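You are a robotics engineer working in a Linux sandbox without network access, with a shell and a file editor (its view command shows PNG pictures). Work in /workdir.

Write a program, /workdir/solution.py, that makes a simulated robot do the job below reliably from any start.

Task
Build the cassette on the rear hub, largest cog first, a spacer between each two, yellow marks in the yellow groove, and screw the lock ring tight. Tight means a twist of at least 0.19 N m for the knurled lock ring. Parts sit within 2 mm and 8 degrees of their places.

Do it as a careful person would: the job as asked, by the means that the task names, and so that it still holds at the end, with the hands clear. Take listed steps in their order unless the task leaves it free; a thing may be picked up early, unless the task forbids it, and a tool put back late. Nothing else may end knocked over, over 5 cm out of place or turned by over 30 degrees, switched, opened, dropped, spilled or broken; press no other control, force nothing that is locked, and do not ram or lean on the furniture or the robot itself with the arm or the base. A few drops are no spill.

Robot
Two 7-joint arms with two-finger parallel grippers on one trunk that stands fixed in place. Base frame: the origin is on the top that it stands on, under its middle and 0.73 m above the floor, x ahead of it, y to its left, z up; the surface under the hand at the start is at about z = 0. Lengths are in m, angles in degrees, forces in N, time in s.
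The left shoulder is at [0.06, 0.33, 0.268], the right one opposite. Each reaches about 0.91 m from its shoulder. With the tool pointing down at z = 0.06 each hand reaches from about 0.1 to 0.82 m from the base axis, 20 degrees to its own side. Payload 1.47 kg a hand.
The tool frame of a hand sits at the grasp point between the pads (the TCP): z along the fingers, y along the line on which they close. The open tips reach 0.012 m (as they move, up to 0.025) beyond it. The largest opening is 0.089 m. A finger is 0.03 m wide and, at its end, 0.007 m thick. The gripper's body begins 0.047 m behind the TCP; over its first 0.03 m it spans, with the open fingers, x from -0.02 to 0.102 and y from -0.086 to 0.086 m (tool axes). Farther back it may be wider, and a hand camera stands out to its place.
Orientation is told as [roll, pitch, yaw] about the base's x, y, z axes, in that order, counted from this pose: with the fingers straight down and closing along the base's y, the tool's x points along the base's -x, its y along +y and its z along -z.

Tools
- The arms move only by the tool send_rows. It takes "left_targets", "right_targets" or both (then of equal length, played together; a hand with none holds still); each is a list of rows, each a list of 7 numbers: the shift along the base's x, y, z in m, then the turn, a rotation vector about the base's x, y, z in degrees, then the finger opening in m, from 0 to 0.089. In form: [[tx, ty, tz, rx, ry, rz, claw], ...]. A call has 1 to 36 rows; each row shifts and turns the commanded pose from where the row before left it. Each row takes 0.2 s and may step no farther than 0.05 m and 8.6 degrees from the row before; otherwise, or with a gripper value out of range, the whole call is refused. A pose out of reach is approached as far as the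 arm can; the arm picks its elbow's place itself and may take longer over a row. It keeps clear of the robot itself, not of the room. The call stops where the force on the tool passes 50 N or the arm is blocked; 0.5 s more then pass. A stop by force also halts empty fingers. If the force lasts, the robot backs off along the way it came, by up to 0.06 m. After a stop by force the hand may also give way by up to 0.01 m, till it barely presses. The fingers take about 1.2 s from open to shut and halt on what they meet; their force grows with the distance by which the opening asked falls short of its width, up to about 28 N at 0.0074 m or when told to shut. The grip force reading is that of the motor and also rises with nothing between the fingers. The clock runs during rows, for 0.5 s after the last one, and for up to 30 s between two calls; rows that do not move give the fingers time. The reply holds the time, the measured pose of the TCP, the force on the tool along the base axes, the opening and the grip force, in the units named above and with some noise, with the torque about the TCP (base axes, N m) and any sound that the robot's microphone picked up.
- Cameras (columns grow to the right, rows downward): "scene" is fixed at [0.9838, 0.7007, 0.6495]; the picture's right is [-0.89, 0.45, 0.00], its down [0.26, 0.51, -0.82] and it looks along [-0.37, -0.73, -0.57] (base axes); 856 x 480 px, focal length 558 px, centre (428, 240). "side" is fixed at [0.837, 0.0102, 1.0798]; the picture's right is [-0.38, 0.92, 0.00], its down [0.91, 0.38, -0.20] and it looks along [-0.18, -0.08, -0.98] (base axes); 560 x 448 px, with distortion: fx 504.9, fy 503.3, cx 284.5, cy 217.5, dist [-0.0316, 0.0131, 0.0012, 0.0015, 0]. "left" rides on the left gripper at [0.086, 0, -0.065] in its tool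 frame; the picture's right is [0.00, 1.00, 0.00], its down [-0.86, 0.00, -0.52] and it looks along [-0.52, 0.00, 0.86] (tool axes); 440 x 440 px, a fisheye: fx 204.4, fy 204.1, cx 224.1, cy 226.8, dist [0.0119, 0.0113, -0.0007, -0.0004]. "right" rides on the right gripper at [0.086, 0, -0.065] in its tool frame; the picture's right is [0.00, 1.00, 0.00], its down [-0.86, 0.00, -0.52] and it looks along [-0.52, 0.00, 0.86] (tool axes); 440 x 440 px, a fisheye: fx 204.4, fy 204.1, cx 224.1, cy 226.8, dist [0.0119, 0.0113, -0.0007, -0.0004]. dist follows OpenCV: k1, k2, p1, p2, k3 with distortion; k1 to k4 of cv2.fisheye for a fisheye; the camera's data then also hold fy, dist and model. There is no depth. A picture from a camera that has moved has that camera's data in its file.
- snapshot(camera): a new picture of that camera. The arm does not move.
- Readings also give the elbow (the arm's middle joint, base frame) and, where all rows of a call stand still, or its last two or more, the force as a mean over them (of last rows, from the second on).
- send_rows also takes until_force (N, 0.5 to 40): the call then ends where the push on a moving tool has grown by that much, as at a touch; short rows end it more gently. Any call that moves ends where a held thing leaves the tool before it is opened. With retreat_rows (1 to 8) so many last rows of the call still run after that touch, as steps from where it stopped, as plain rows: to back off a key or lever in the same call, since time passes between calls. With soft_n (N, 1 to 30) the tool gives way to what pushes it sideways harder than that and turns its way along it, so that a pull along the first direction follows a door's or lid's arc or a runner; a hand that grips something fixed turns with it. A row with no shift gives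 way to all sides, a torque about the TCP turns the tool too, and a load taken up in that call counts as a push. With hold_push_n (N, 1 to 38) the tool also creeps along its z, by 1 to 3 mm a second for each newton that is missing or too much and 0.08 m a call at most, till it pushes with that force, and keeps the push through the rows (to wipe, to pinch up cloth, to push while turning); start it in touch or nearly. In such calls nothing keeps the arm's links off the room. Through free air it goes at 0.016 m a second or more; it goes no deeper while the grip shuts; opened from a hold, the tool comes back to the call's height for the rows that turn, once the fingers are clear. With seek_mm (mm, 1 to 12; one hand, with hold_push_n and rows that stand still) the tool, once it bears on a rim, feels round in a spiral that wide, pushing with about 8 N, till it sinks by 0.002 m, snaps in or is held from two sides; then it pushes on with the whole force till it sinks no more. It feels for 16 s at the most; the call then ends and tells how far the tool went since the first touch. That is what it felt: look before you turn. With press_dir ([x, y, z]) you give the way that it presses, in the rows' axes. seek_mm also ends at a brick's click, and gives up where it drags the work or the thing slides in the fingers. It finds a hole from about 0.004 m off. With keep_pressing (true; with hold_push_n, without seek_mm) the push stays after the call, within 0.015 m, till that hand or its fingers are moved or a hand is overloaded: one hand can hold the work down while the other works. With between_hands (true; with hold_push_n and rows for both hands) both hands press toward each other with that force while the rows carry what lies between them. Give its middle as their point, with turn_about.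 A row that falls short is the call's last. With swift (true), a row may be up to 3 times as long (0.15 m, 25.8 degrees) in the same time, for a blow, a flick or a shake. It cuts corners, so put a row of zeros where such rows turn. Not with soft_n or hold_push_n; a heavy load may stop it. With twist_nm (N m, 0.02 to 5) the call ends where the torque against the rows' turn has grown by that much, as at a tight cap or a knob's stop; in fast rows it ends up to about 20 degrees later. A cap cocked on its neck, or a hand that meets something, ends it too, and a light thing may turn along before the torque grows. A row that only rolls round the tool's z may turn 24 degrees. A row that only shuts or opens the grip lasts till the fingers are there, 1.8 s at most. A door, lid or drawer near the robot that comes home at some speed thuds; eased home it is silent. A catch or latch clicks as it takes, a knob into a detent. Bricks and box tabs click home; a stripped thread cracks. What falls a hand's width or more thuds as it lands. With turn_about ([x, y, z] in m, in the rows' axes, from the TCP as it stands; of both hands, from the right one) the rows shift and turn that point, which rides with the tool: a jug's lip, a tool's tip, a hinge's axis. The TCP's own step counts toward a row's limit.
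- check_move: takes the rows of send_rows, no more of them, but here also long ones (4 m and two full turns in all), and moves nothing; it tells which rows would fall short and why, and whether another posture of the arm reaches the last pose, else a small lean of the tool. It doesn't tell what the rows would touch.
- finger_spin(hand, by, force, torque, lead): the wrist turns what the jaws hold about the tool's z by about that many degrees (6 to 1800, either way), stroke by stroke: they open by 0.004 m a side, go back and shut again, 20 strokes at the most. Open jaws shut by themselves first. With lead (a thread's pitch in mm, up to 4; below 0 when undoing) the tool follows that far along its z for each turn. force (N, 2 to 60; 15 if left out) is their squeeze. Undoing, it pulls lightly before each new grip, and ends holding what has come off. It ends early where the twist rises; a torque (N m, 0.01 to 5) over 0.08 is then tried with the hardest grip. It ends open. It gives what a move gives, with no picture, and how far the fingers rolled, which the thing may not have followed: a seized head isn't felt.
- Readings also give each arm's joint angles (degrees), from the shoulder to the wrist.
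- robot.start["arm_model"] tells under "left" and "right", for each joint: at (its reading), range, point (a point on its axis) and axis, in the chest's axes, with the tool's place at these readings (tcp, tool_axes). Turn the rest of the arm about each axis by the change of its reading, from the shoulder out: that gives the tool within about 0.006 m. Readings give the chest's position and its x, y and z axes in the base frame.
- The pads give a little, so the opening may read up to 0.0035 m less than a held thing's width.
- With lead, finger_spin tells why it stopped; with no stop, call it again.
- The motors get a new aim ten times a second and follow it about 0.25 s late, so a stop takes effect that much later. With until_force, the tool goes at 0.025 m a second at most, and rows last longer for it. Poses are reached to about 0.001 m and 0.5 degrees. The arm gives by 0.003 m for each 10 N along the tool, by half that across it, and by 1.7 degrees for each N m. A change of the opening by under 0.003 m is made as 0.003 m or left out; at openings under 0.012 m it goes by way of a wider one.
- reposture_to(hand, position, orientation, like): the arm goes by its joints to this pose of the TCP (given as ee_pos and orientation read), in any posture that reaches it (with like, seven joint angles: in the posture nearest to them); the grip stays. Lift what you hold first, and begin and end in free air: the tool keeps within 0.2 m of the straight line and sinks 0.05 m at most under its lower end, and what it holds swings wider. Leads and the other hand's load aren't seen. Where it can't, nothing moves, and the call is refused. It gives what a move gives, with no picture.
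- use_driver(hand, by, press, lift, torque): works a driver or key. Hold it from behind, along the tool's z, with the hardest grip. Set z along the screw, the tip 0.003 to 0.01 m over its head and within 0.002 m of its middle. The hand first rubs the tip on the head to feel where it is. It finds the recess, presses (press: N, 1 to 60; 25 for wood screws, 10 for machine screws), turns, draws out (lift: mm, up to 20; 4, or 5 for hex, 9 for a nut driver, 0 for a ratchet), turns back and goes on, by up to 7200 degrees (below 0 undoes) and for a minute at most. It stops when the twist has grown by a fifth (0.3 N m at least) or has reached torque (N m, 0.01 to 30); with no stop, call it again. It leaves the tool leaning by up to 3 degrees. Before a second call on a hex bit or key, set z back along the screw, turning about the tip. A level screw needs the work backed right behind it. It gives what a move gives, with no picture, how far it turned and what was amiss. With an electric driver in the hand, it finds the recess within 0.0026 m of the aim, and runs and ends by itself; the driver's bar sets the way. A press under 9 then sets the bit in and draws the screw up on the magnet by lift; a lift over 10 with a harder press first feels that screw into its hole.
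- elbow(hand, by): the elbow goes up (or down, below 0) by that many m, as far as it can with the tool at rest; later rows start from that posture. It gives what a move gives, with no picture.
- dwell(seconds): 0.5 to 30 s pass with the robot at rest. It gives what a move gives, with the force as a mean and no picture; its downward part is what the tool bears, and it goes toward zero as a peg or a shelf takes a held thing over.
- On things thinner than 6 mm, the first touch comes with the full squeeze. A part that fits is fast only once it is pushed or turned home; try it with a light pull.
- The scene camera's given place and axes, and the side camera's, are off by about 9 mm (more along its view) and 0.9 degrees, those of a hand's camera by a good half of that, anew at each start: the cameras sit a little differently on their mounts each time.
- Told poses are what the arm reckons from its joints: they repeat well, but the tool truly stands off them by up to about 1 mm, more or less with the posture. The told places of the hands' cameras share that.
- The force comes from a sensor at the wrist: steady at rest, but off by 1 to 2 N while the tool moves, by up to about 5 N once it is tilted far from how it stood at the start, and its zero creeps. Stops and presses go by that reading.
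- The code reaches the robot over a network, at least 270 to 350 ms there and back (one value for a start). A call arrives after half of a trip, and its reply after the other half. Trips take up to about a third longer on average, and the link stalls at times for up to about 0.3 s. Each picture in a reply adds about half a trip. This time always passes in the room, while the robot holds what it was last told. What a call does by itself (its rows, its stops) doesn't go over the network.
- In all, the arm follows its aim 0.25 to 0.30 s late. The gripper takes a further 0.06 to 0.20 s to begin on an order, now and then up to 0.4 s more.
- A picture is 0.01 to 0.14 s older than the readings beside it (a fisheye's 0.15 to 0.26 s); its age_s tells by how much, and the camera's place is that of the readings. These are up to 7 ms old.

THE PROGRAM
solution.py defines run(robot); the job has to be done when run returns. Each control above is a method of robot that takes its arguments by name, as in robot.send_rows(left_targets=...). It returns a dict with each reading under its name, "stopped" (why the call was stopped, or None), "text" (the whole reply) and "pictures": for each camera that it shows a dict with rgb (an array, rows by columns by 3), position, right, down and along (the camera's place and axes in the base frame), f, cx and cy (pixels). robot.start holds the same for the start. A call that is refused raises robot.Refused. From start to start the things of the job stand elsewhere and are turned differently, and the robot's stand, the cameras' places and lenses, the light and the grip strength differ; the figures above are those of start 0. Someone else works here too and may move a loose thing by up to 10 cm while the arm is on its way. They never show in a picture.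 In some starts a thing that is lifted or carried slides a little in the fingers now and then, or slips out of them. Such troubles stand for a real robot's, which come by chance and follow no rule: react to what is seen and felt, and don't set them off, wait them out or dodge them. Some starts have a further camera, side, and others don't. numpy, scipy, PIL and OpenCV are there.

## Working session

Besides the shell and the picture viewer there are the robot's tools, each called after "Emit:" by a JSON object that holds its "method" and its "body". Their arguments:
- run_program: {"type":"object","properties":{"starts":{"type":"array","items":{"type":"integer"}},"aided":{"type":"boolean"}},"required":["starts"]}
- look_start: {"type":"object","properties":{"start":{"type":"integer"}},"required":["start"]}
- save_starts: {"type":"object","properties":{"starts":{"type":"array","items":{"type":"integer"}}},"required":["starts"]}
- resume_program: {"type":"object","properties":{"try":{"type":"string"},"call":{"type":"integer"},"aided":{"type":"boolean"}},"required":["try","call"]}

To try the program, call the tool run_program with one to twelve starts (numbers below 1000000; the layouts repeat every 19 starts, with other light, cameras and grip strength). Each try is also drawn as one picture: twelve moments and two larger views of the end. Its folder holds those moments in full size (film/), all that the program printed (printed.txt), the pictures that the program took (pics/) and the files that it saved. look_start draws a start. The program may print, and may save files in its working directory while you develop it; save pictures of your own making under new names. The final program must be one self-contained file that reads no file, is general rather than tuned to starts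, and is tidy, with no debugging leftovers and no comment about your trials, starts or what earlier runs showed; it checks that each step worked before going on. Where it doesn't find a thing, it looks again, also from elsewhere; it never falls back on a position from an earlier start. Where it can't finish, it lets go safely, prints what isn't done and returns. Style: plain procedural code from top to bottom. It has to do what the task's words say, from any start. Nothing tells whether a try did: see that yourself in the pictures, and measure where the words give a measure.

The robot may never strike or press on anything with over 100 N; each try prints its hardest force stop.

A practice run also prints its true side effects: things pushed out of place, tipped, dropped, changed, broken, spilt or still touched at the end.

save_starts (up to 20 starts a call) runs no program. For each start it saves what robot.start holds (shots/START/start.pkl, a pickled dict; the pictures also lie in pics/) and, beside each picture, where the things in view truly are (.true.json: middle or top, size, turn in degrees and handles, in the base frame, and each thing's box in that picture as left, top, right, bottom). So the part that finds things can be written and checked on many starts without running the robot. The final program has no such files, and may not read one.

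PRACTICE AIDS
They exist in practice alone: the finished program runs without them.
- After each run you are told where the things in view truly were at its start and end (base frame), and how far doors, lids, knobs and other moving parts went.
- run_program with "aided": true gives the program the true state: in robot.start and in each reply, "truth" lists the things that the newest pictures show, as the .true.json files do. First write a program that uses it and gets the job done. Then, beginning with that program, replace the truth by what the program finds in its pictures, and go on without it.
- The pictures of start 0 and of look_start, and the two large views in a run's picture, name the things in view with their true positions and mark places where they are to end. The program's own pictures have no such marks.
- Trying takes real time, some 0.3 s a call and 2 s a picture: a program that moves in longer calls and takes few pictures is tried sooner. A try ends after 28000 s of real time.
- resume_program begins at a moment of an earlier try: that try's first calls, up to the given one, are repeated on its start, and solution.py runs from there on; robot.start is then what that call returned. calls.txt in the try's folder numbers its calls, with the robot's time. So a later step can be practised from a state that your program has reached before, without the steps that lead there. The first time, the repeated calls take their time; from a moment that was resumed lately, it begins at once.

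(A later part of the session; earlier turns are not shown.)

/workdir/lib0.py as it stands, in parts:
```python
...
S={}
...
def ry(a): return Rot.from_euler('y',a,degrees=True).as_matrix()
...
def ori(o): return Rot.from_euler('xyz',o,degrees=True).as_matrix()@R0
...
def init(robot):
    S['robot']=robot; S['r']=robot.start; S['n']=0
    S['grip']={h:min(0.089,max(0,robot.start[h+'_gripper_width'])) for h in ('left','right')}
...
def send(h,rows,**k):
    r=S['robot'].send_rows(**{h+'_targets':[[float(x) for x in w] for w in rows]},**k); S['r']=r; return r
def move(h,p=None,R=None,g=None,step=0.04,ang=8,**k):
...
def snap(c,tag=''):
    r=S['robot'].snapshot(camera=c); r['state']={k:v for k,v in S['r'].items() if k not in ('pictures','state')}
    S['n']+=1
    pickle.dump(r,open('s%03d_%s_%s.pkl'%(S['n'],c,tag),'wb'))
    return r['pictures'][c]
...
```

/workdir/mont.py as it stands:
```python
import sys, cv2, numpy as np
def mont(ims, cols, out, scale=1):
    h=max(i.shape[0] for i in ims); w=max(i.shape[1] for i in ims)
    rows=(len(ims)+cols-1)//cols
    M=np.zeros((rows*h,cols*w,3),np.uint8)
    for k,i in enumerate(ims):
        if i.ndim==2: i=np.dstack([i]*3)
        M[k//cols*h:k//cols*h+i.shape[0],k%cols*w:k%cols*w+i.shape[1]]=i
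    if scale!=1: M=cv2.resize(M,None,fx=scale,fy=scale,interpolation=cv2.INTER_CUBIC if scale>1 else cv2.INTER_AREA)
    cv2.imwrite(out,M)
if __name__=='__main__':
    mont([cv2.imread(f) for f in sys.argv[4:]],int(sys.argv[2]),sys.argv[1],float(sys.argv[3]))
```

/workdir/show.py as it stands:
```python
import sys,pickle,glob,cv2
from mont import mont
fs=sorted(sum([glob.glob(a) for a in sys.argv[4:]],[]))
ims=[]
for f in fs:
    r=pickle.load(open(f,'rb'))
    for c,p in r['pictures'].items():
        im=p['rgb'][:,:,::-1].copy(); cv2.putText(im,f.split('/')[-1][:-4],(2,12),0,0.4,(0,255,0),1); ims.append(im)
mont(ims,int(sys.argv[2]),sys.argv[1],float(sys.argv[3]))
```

View /workdir/v/a.png

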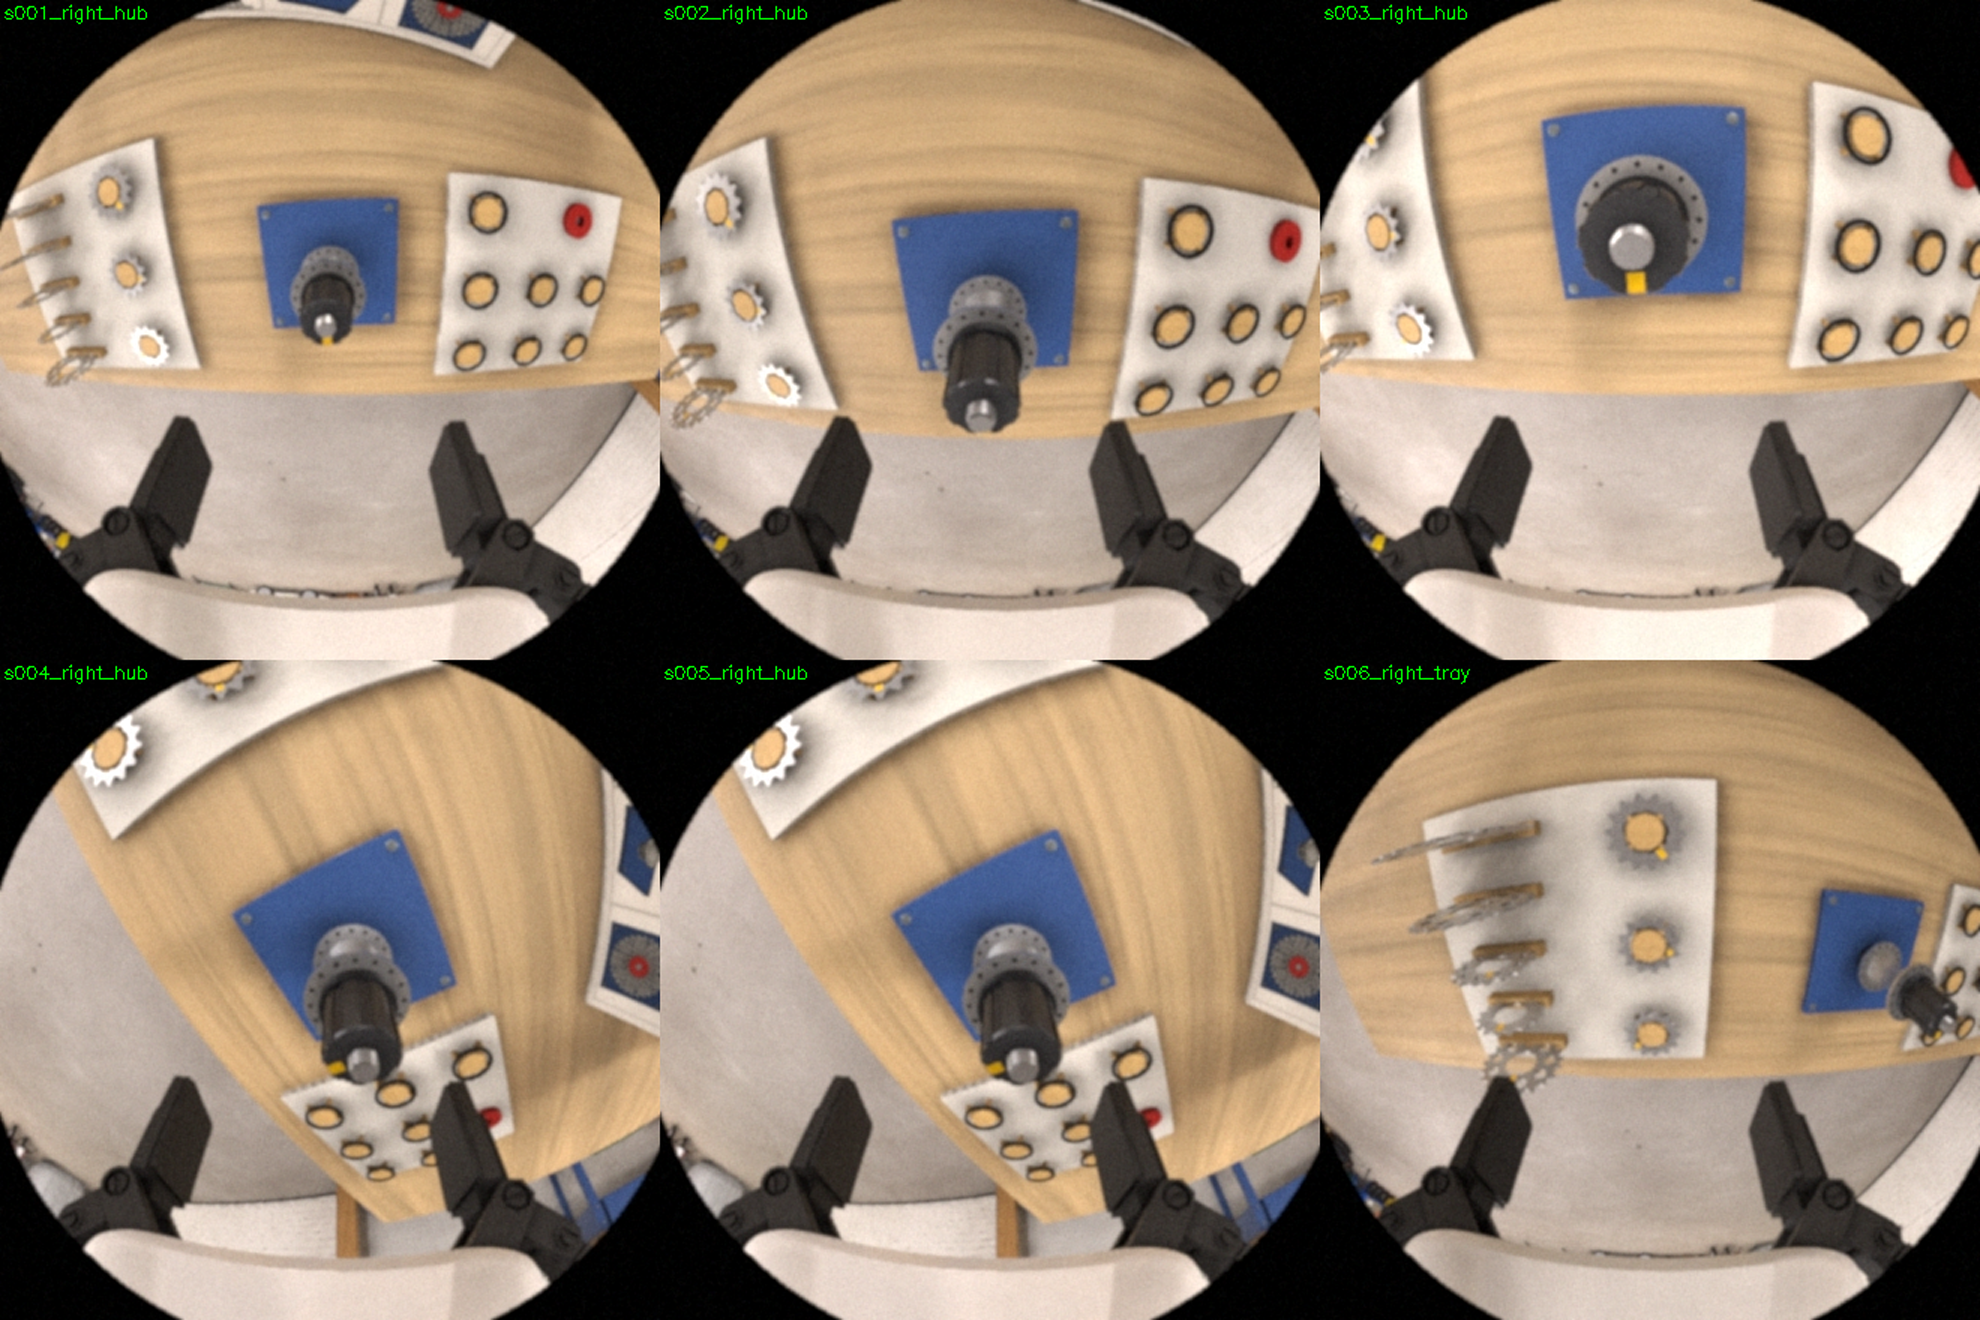

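View /workdir/v/b.png

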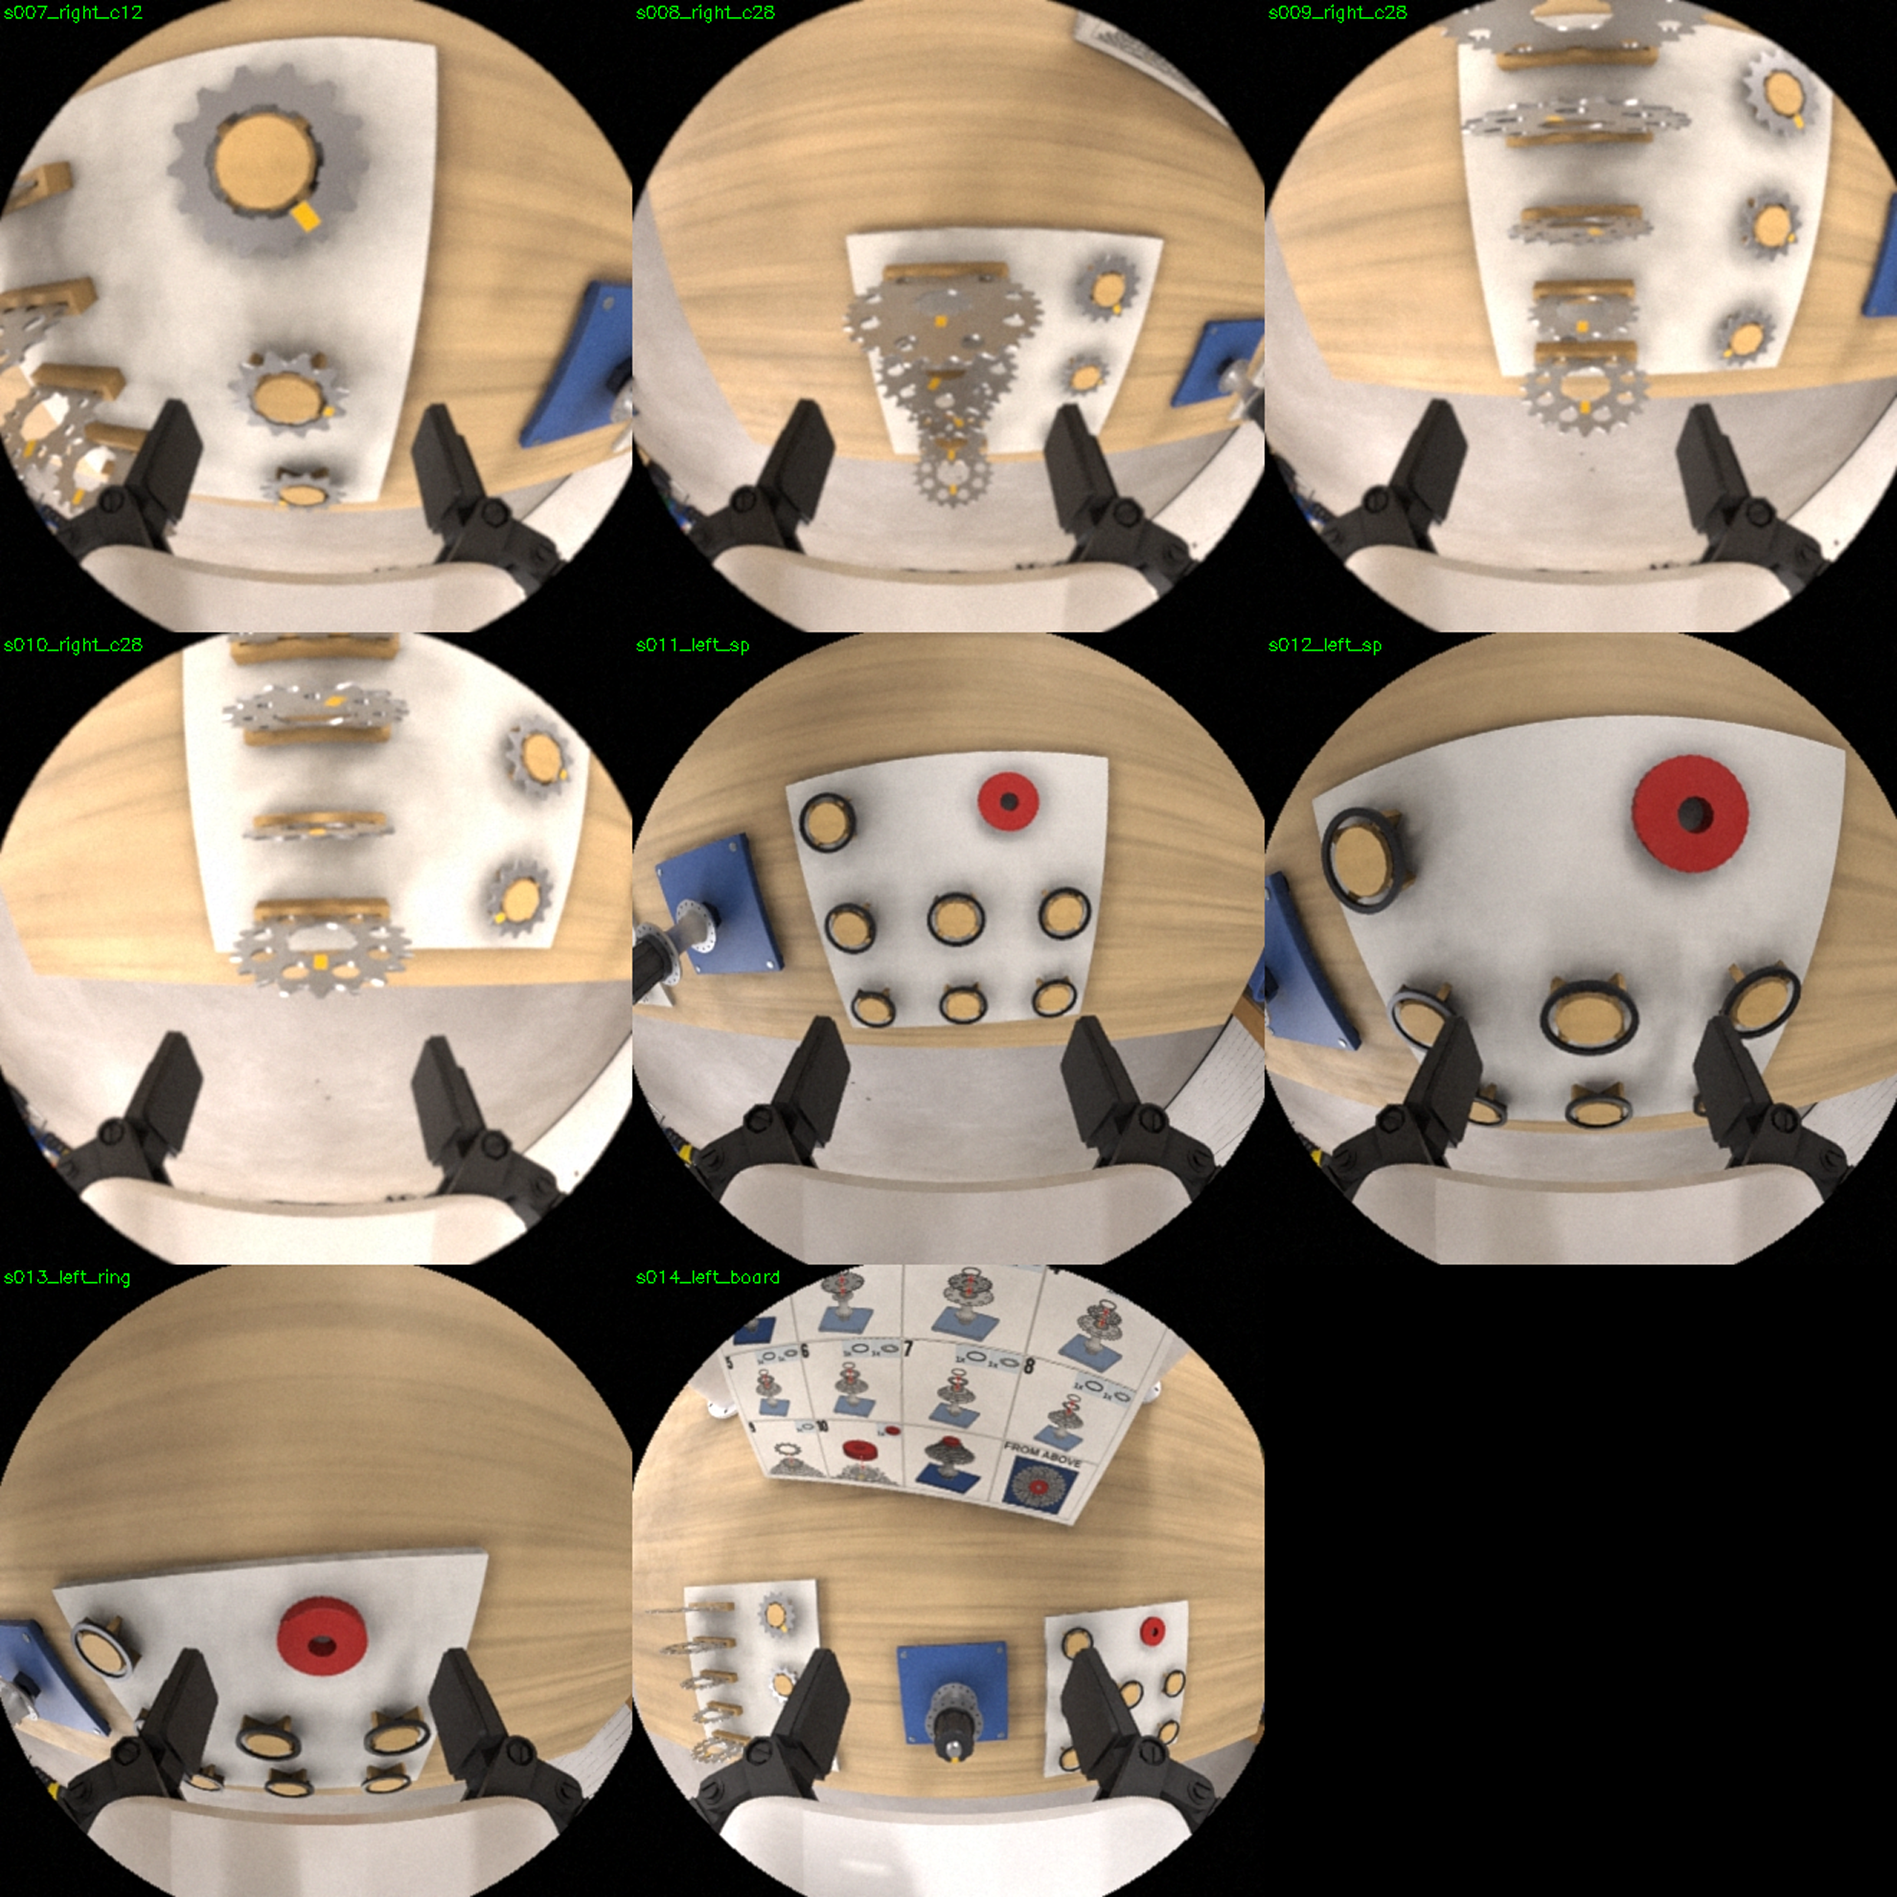

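```bash
cd /workdir; python3 - <<'E'
import json,pickle,numpy as np,cv2,glob
from mont import mont
ims=[]
for s in range(19):
  for c in ['scene','side']:
    im=cv2.imread(f'shots/{s}/pics/000_{c}.png')
    t=[t for t in json.load(open(f'shots/{s}/pics/000_{c}.true.json'))['things'] if 'hub' in t['name']]
    if not t: ims.append(np.zeros((240,240,3),np.uint8)); continue
    b=t[0]['box']; cx,cy=(b[0]+b[2])/2,(b[1]+b[3])/2
    o=cv2.resize(cv2.getRectSubPix(im,(100,100),(cx,cy)),(240,240),interpolation=cv2.INTER_CUBIC)
    cv2.putText(o,f"{s} {t[0]['yaw']}",(2,14),0,0.5,(0,0,255),1); ims.append(o)
mont(ims,8,'v/a.png')
def crop(n,x,y,w):
    r=pickle.load(open(glob.glob(f'runs/004_start0/s{n:03d}*')[0],'rb')); p=list(r['pictures'].values())[0]
    im=p['rgb'][:,:,::-1].astype(float)/255
    im=(im**0.6*255).astype(np.uint8)
    return cv2.resize(im[y-w:y+w,x-w:x+w],(640,640),interpolation=cv2.INTER_CUBIC)
mont([crop(3,212,155,55),crop(2,215,245,55),crop(7,185,115,80),crop(10,222,225,70),crop(12,225,265,50),crop(12,297,125,55)],3,'v/b.png')
E
```

```text
(no output)
```

View /workdir/v/a.png

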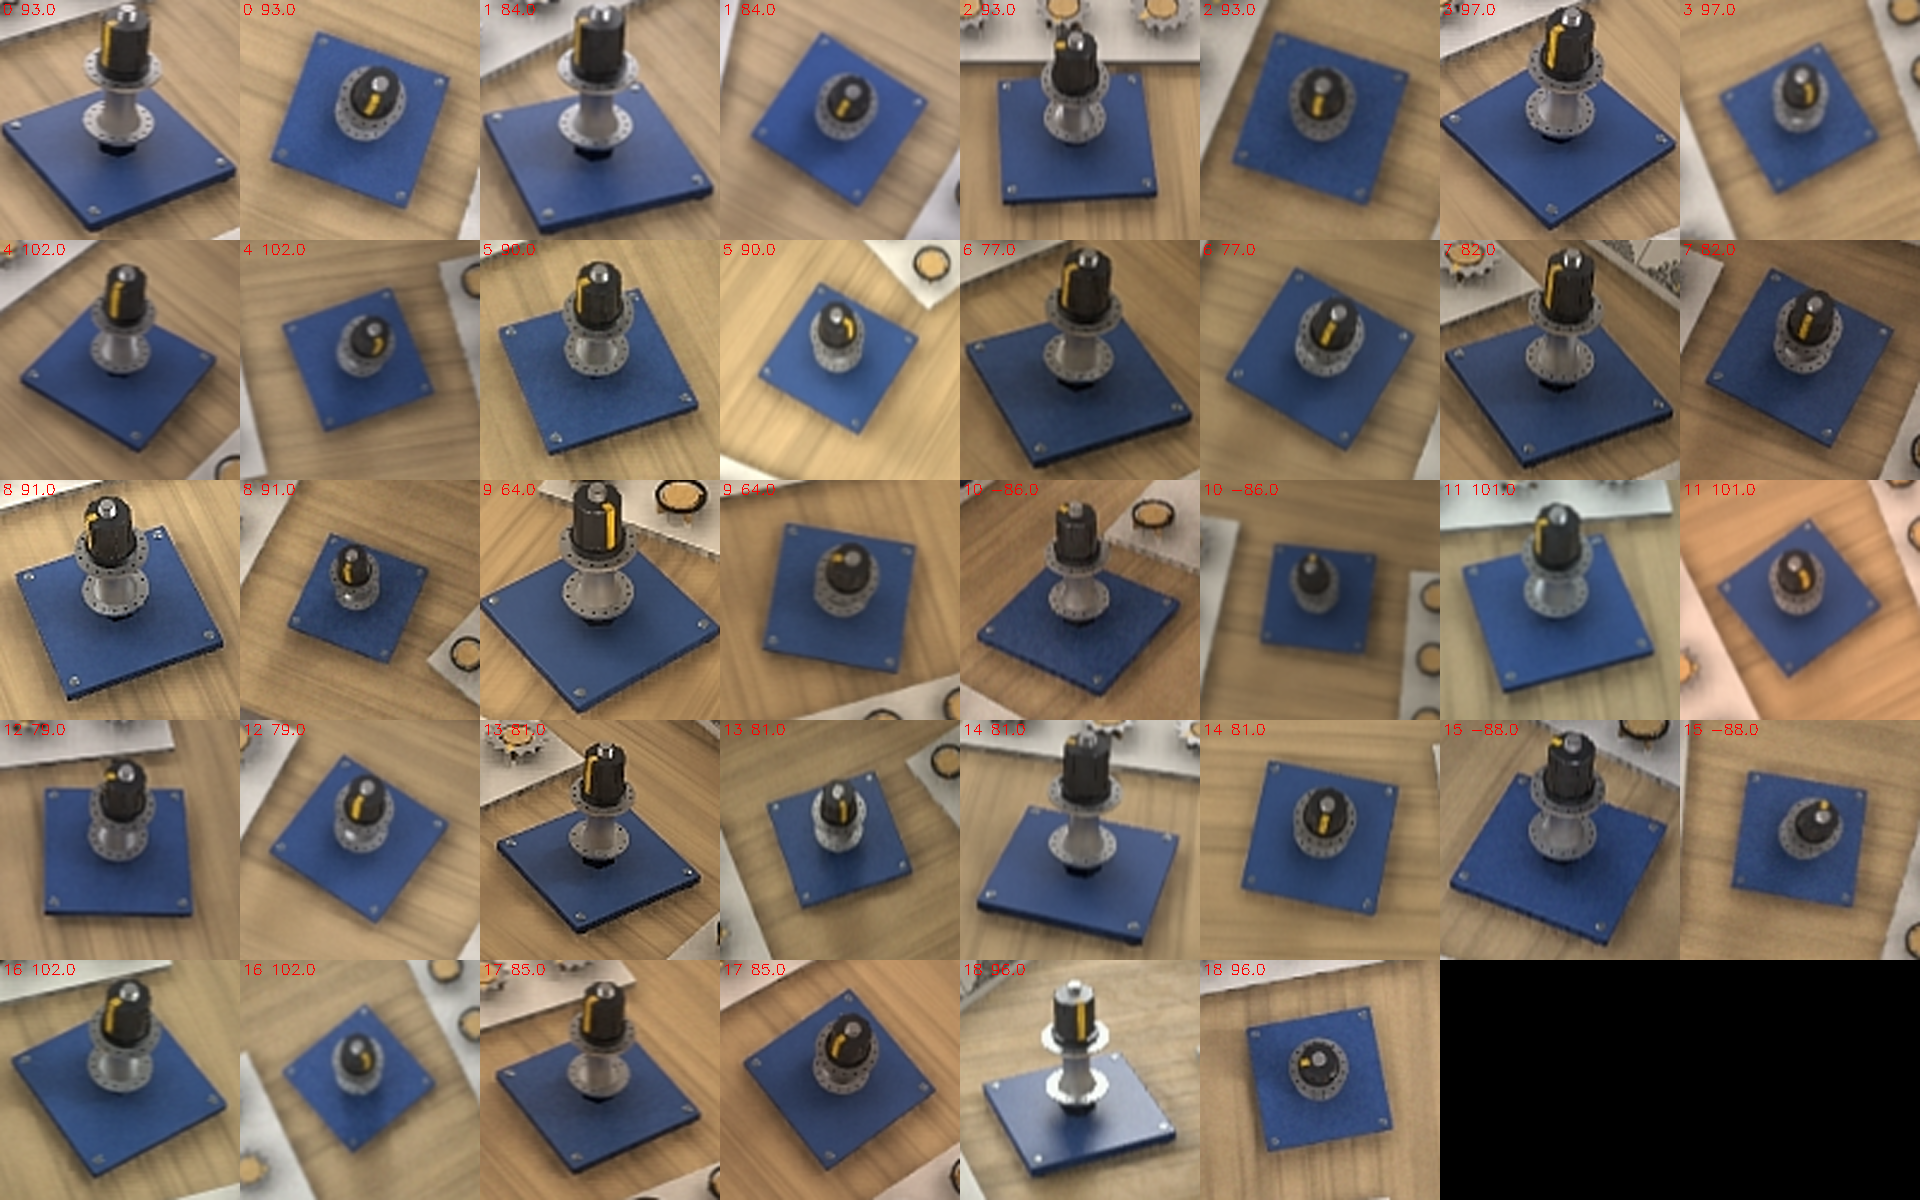

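View /workdir/v/b.png

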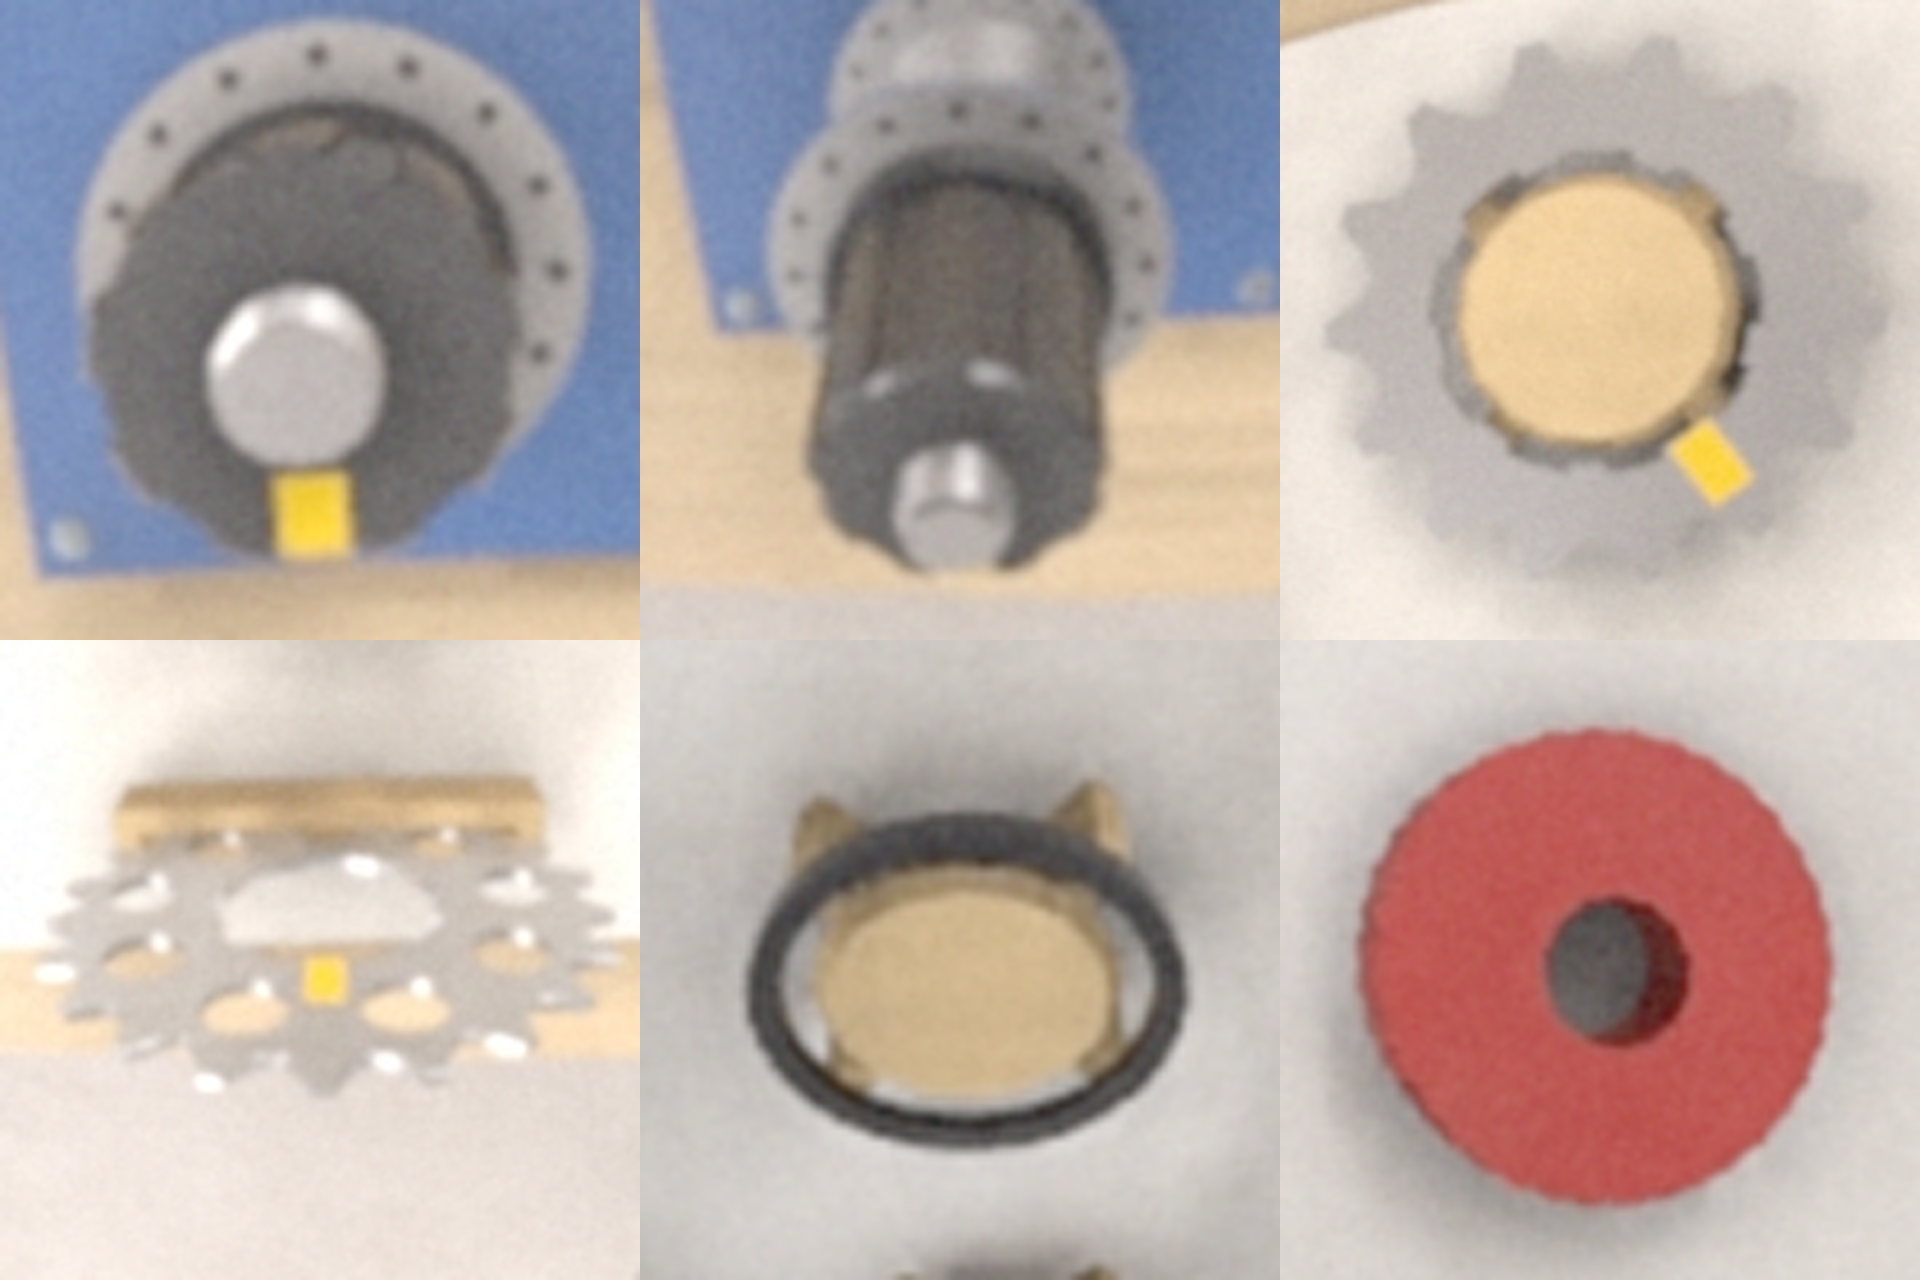

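```bash
cd /workdir; cat >> lib0.py <<'E'
from scipy.optimize import least_squares
def fk(h,q,model=None):
    m=(model or S['robot'].start['arm_model'])[h]
    R=np.eye(3); t=np.zeros(3); pts=[]; axs=[]
    for a,p,q0,qi in zip(m['axis'],m['point'],m['at'],q):
        a=np.array(a); a=a/np.linalg.norm(a); p=np.array(p)
        pts.append(R@p+t+[0,0,0.268]); axs.append(R@a)
        Ri=Rot.from_rotvec(a*np.radians(qi-q0)).as_matrix()
        t=R@(p-Ri@p)+t; R=R@Ri
    return R@np.array(m['tcp'])+t+[0,0,0.268],R@np.array(m['tool_axes']).T,np.array(pts),np.array(axs)
def brief(r,h):
    return ' '.join(f"{k}={r[h+'_'+k]}" for k in ('ee_pos','orientation','force','torque','gripper_width','finger_force','joint angles'))+f" t={r['clock']} stop={r['stopped']}"
def still(h,n=3,g=None,**k):
    if g is not None: S['grip'][h]=g
    return send(h,[[0]*6+[S['grip'][h]]]*n,**k)
E
cat > t.py <<'E'
def run(robot):
    init(robot)
    hub=np.array([0.543,0.049,0.136])
    move('right',[0.45,-0.3,0.3],ori([0,0,0]))
    move('left',[0.543,0.2,0.3],ori([0,0,0]))
    r=move('left',[0.543,0.15,0.3],ori([-90,0,0])); print(brief(r,'left')); snap('scene','horiz')
    r=move('left',[0.543,0.12,0.2],ori([-90,0,0])); print(brief(r,'left')); snap('scene','horiz')
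    r=move('left',[0.6,0.085,0.2],ori([-90,0,0])); 
    r=move('left',[0.63,0.06,0.2],ori([-90,0,0])); 
    r=move('left',[0.61,0.07,0.125],ori([-90,0,0]),until_force=8);  print(brief(r,'left')); snap('left','hubside'); snap('scene','horiz')
    r=move('left',[0.6,0.15,0.3],ori([-90,0,0])); 
    r=move('left',[0.55,0.1,0.3],ry(-90)@ori([-90,0,0])); print(brief(r,'left')); snap('scene','camdown')
    r=move('left',[0.55,0.1,0.3],ry(-180)@ori([-90,0,0])); print(brief(r,'left'))
    r=move('left',[0.55,0.1,0.3],ry(-90)@ori([-90,0,0])); 
    r=move('left',[0.55,0.1,0.3],ori([-90,0,0])); 
    r=move('left',[0.55,0.1,0.3],ry(90)@ori([-90,0,0])); print(brief(r,'left')); snap('scene','camup')
    r=move('left',[0.55,0.1,0.3],ori([-90,0,0])); 
    r=move('left',[0.5,0.35,0.3],ori([0,0,0])); print(brief(r,'left'))
    # close views
    move('right',hub+[0.086,0,0.1],ori([0,0,0]))
    move('right',hub+[0.086,0,-0.02]); snap('right','hubtop')
    move('right',hub+[0.086,0,0.02]); snap('right','hubtop')
    move('right',hub+[0.086,0,0.1])
    for nm,x,y in [('c14',0.445,-0.176),('c12',0.537,-0.173),('c13',0.629,-0.17)]:
        move('right',[x+0.086,y+0.01,0.2],ori([0,0,0]))
        move('right',[x+0.086,y+0.01,0.045],until_force=8); snap('right',nm)
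        move('right',[x+0.086,y+0.01,0.2])
    # tip depth
    for g in (0.089,0.07,0.06,0.05,0.04,0.02,0.0):
        move('right',[0.42,-0.07,0.1 if g>0.08 else 0.035],g=g); still('right',5)
        move('right',[0.42,-0.07,0.032])
        r=move('right',[0.42,-0.07,0.005],step=0.001,until_force=3); r=still('right'); print(g,brief(r,'right'))
        move('right',[0.42,-0.07,0.04])
    move('right',[0.42,-0.07,0.2])
E
cat lib0.py t.py > solution.py
```

```text
(no output)
```

Emit:
{"method": "run_program", "body": {"starts": [0], "aided": true}}

```text
start 0: the program ran to its end; ended at 161 s after 82 calls; force stops 0; side effects: none; picture: runs/005_start0/film.png
truly, at the start (base frame, m): rear hub middle [0.543, 0.049, 0.068], turned 93.0 degrees; twenty eight tooth cog middle [0.437, -0.306, 0.067], turned -88.0 degrees; twenty four tooth cog middle [0.489, -0.305, 0.059], turned -88.0 degrees; twenty one tooth cog middle [0.645, -0.3, 0.053], turned -88.0 degrees; eighteen tooth cog middle [0.541, -0.303, 0.047], turned -88.0 degrees; sixteen tooth cog middle [0.593, -0.301, 0.043], turned -88.0 degrees; fourteen tooth cog middle [0.445, -0.176, 0.022], turned 127.0 degrees; thirteen tooth cog middle [0.629, -0.17, 0.022], turned 42.0 degrees; twelve tooth cog middle [0.537, -0.173, 0.022], turned 162.0 degrees; cassette spacer middle [0.638, 0.207, 0.023], turned 94.0 degrees; cassette spacer middle [0.633, 0.287, 0.023], turned 94.0 degrees; cassette spacer middle [0.627, 0.367, 0.023], turned 94.0 degrees; cassette spacer middle [0.559, 0.201, 0.023], turned 94.0 degrees; cassette spacer middle [0.553, 0.281, 0.023], turned 94.0 degrees; cassette spacer middle [0.547, 0.361, 0.023], turned 94.0 degrees; cassette spacer middle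 [0.479, 0.196, 0.023], turned 94.0 degrees
truly, at the end (base frame, m): rear hub middle [0.543, 0.049, 0.068], turned 93.0 degrees; twenty eight tooth cog middle [0.437, -0.306, 0.068], turned -88.0 degrees; twenty four tooth cog middle [0.489, -0.305, 0.06], turned -88.0 degrees; twenty one tooth cog middle [0.645, -0.3, 0.053], turned -88.0 degrees; eighteen tooth cog middle [0.541, -0.303, 0.047], turned -88.0 degrees; sixteen tooth cog middle [0.593, -0.301, 0.043], turned -88.0 degrees; fourteen tooth cog middle [0.445, -0.176, 0.022], turned 127.0 degrees; thirteen tooth cog middle [0.629, -0.17, 0.022], turned 42.0 degrees; twelve tooth cog middle [0.537, -0.173, 0.022], turned 162.0 degrees; cassette spacer middle [0.638, 0.207, 0.023], turned 94.0 degrees; cassette spacer middle [0.633, 0.287, 0.023], turned 94.0 degrees; cassette spacer middle [0.627, 0.367, 0.023], turned 94.0 degrees; cassette spacer middle [0.559, 0.201, 0.023], turned 94.0 degrees; cassette spacer middle [0.553, 0.281, 0.023], turned 94.0 degrees; cassette spacer middle [0.547, 0.361, 0.023], turned 94.0 degrees; cassette spacer middle [0.479, 0.196, 0.023], turned 94.0 degrees
e: 0.2
left_joint angles: [-83.8, 52.2, 113.1, 109.4, -46.9, 95.1, -144.4]
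left_elbow: [0.1318, 0.5432, 0.464
0.05 ee_pos=[0.4202, -0.0696, 0.0232] orientation=[0.0, 0.0, 0.0] force=[0.0, -0.5, 0.0] torque=[0.07, 0.01, 0.0] gripper_width=0.05 finger_force=0.0 joint angles=[50.0, 17.5, -13.5, 134.2, 8.4, 29.0, -150.3] t=128.4 stop=None
STOP stopped in row 10 (right hand): the force on the tool changed by as much as was asked; the commanded pose now lies on the row's line, as far along as the tool got
move err right 0.0193 0.0 clock: 137.0
left_ee_pos: [0.5001, 0.3487, 0.3003]
left_orientation: [0.0, -0.1, 0.0]
left_force: [-0.4, 0.3, 0.1]
left_torque: [-0.04, -0.06, 0.0]
left_gripper_width: 0.0888
left_finger_force: 0.0
left_joint angles: [-83.8, 52.2, 113.1, 109.4, -46.9, 95.1, -144.4]
left_elbow: [0.1318, 0.5432, 0.464
0.04 ee_pos=[0.4206, -0.0701, 0.0243] orientation=[0.0, 0.0, 0.0] force=[0.1, -0.1, 0.2] torque=[0.01, 0.0, -0.01] gripper_width=0.04 finger_force=0.1 joint angles=[49.5, 17.3, -13.1, 134.2, 8.0, 29.2, -150.0] t=138.5 stop=None
STOP stopped in row 9 (right hand): the force on the tool changed by as much as was asked; the commanded pose now lies on the row's line, as far along as the tool got
move err right 0.0205 0.0 clock: 146.8
left_ee_pos: [0.5001, 0.3487, 0.3003]
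left_orientation: [0.0, -0.1, 0.0]
left_force: [-0.5, 0.1, 0.5]
left_torque: [-0.01, -0.07, 0.0]
left_gripper_width: 0.0888
left_finger_force: 0.0
left_joint angles: [-83.8, 52.2, 113.1, 109.4, -46.9, 95.1, -144.4]
left_elbow: [0.1318, 0.5432, 0.464
0.02 ee_pos=[0.4196, -0.0695, 0.0255] orientation=[0.0, 0.0, 0.0] force=[0.3, 0.0, 0.0] torque=[0.01, 0.03, 0.0] gripper_width=0.02 finger_force=0.0 joint angles=[49.2, 17.0, -12.7, 134.2, 7.6, 29.3, -149.6] t=148.2 stop=None
STOP stopped in row 10 (right hand): the force on the tool changed by as much as was asked; the commanded pose now lies on the row's line, as far along as the tool got
move err right 0.0194 0.0 clock: 156.8
left_ee_pos: [0.5001, 0.3487, 0.3003]
left_orientation: [0.0, -0.1, 0.0]
left_force: [-0.3, 0.3, 0.5]
left_torque: [-0.04, -0.05, 0.0]
left_gripper_width: 0.0888
left_finger_force: 0.0
left_joint angles: [-83.8, 52.2, 113.1, 109.4, -46.9, 95.1, -144.4]
left_elbow: [0.1318, 0.5432, 0.464
0.0 ee_pos=[0.4196, -0.0696, 0.0244] orientation=[0.0, 0.0, 0.0] force=[0.3, 0.0, -0.2] torque=[0.0, 0.04, 0.0] gripper_width=0.0 finger_force=22.3 joint angles=[48.7, 17.1, -12.2, 134.3, 7.4, 29.1, -149.5] t=158.2 stop=None
```

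```bash
cd /workdir; grep -E "ee_pos=|move err|STOP" runs/005_start0/printed.txt | cut -c1-290; python3 show.py v/a.png 2 1.1 'runs/005_start0/s*scene*';  python3 show.py v/b.png 3 1.5 'runs/005_start0/s*left*' 'runs/005_start0/s*right*'
```

```text
ee_pos=[0.5428, 0.1484, 0.3003] orientation=[-89.9, 0.0, 0.1] force=[-1.1, 0.4, -0.3] torque=[-0.05, -0.03, 0.21] gripper_width=0.0888 finger_force=0.0 joint angles=[-74.9, 98.2, 95.8, 124.0, -14.2, 42.4, -165.9] t=9.7 stop=None
ee_pos=[0.5428, 0.1195, 0.2002] orientation=[-90.1, 0.0, 0.1] force=[-1.1, 0.5, -0.5] torque=[-0.06, -0.02, 0.2] gripper_width=0.0888 finger_force=0.0 joint angles=[-73.1, 104.6, 84.7, 123.8, -19.4, 39.2, -174.3] t=11.7 stop=None
move err left 0.0047 0.6 clock: 19.8
ee_pos=[0.6106, 0.0693, 0.1296] orientation=[-89.9, -0.5, -0.3] force=[-1.1, 0.4, -0.2] torque=[-0.02, -0.03, 0.21] gripper_width=0.0888 finger_force=0.1 joint angles=[-56.3, 115.9, 87.2, 103.1, -29.2, 43.6, -175.9] t=19.8 stop=None
move err left 0.0051 0.6 clock: 23.4
move err left 0.0484 63.5 clock: 25.1
ee_pos=[0.5845, 0.1339, 0.2978] orientation=[-89.7, -26.5, 0.2] force=[-0.7, 0.6, -0.2] torque=[-0.04, -0.03, 0.15] gripper_width=0.0888 finger_force=0.1 joint angles=[-62.3, 117.7, 106.4, 112.7, -41.9, 52.5, -175.2] t=25.1 stop=None
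move err left 0.0487 152.9 clock: 26.8
ee_pos=[0.5847, 0.1342, 0.2989] orientation=[-89.5, -27.1, 0.1] force=[-1.2, 0.3, 0.0] torque=[-0.01, -0.03, 0.22] gripper_width=0.0888 finger_force=0.1 joint angles=[-62.3, 117.5, 106.5, 112.7, -42.0, 52.5, -175.5] t=26.8 stop=None
move err left 0.0467 62.3 clock: 27.9
ee_pos=[0.5511, 0.0989, 0.3004] orientation=[-73.5, 89.7, 16.3] force=[-0.8, 0.5, 0.1] torque=[0.02, -0.03, 0.17] gripper_width=0.0888 finger_force=0.0 joint angles=[-68.3, 87.9, 93.4, 123.3, 1.0, 35.1, -87.2] t=32.9 stop=None
ee_pos=[0.5002, 0.349, 0.3002] orientation=[0.0, 0.0, 0.0] force=[0.0, 0.2, 0.0] torque=[-0.03, 0.02, 0.01] gripper_width=0.0888 finger_force=0.1 joint angles=[-83.8, 52.3, 113.1, 109.4, -46.9, 95.1, -144.4] t=40.0 stop=None
STOP stopped in row 13 (right hand): the force on the tool changed by as much as was asked; the commanded pose now lies on the row's line, as far along as the tool got
move err right 0.0158 0.1 clock: 93.9
0.089 ee_pos=[0.4203, -0.0704, 0.0209] orientation=[0.0, 0.0, 0.0] force=[0.5, -0.3, -0.1] torque=[0.07, 0.07, 0.0] gripper_width=0.0888 finger_force=0.0 joint angles=[51.8, 18.0, -15.3, 134.1, 9.7, 28.8, -151.4] t=95.4 stop=None
STOP stopped in row 16 (right hand): the force on the tool changed by as much as was asked; the commanded pose now lies on the row's line, as far along as the tool got
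move err right 0.0138 0.0 clock: 105.1
0.07 ee_pos=[0.4197, -0.0695, 0.0188] orientation=[0.0, 0.0, 0.0] force=[0.4, 0.1, -0.1] torque=[-0.01, 0.06, 0.0] gripper_width=0.0699 finger_force=0.1 joint angles=[51.2, 18.3, -14.5, 134.2, 9.5, 28.5, -151.0] t=106.6 stop=None
STOP stopped in row 14 (right hand): the force on the tool changed by as much as was asked; the commanded pose now lies on the row's line, as far along as the tool got
move err right 0.0163 0.0 clock: 116.5
0.06 ee_pos=[0.4196, -0.0701, 0.0213] orientation=[0.0, 0.0, 0.0] force=[0.5, 0.0, 0.2] torque=[-0.01, 0.09, -0.01] gripper_width=0.0599 finger_force=0.1 joint angles=[50.6, 17.8, -14.0, 134.3, 8.8, 28.7, -150.6] t=118.0 stop=None
STOP stopped in row 12 (right hand): the force on the tool changed by as much as was asked; the commanded pose now lies on the row's line, as far along as the tool got
move err right 0.0182 0.0 clock: 126.9
0.05 ee_pos=[0.4202, -0.0696, 0.0232] orientation=[0.0, 0.0, 0.0] force=[0.0, -0.5, 0.0] torque=[0.07, 0.01, 0.0] gripper_width=0.05 finger_force=0.0 joint angles=[50.0, 17.5, -13.5, 134.2, 8.4, 29.0, -150.3] t=128.4 stop=None
STOP stopped in row 10 (right hand): the force on the tool changed by as much as was asked; the commanded pose now lies on the row's line, as far along as the tool got
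move err right 0.0193 0.0 clock: 137.0
0.04 ee_pos=[0.4206, -0.0701, 0.0243] orientation=[0.0, 0.0, 0.0] force=[0.1, -0.1, 0.2] torque=[0.01, 0.0, -0.01] gripper_width=0.04 finger_force=0.1 joint angles=[49.5, 17.3, -13.1, 134.2, 8.0, 29.2, -150.0] t=138.5 stop=None
STOP stopped in row 9 (right hand): the force on the tool changed by as much as was asked; the commanded pose now lies on the row's line, as far along as the tool got
move err right 0.0205 0.0 clock: 146.8
0.02 ee_pos=[0.4196, -0.0695, 0.0255] orientation=[0.0, 0.0, 0.0] force=[0.3, 0.0, 0.0] torque=[0.01, 0.03, 0.0] gripper_width=0.02 finger_force=0.0 joint angles=[49.2, 17.0, -12.7, 134.2, 7.6, 29.3, -149.6] t=148.2 stop=None
STOP stopped in row 10 (right hand): the force on the tool changed by as much as was asked; the commanded pose now lies on the row's line, as far along as the tool got
move err right 0.0194 0.0 clock: 156.8
0.0 ee_pos=[0.4196, -0.0696, 0.0244] orientation=[0.0, 0.0, 0.0] force=[0.3, 0.0, -0.2] torque=[0.0, 0.04, 0.0] gripper_width=0.0 finger_force=22.3 joint angles=[48.7, 17.1, -12.2, 134.3, 7.4, 29.1, -149.5] t=158.2 stop=None
```

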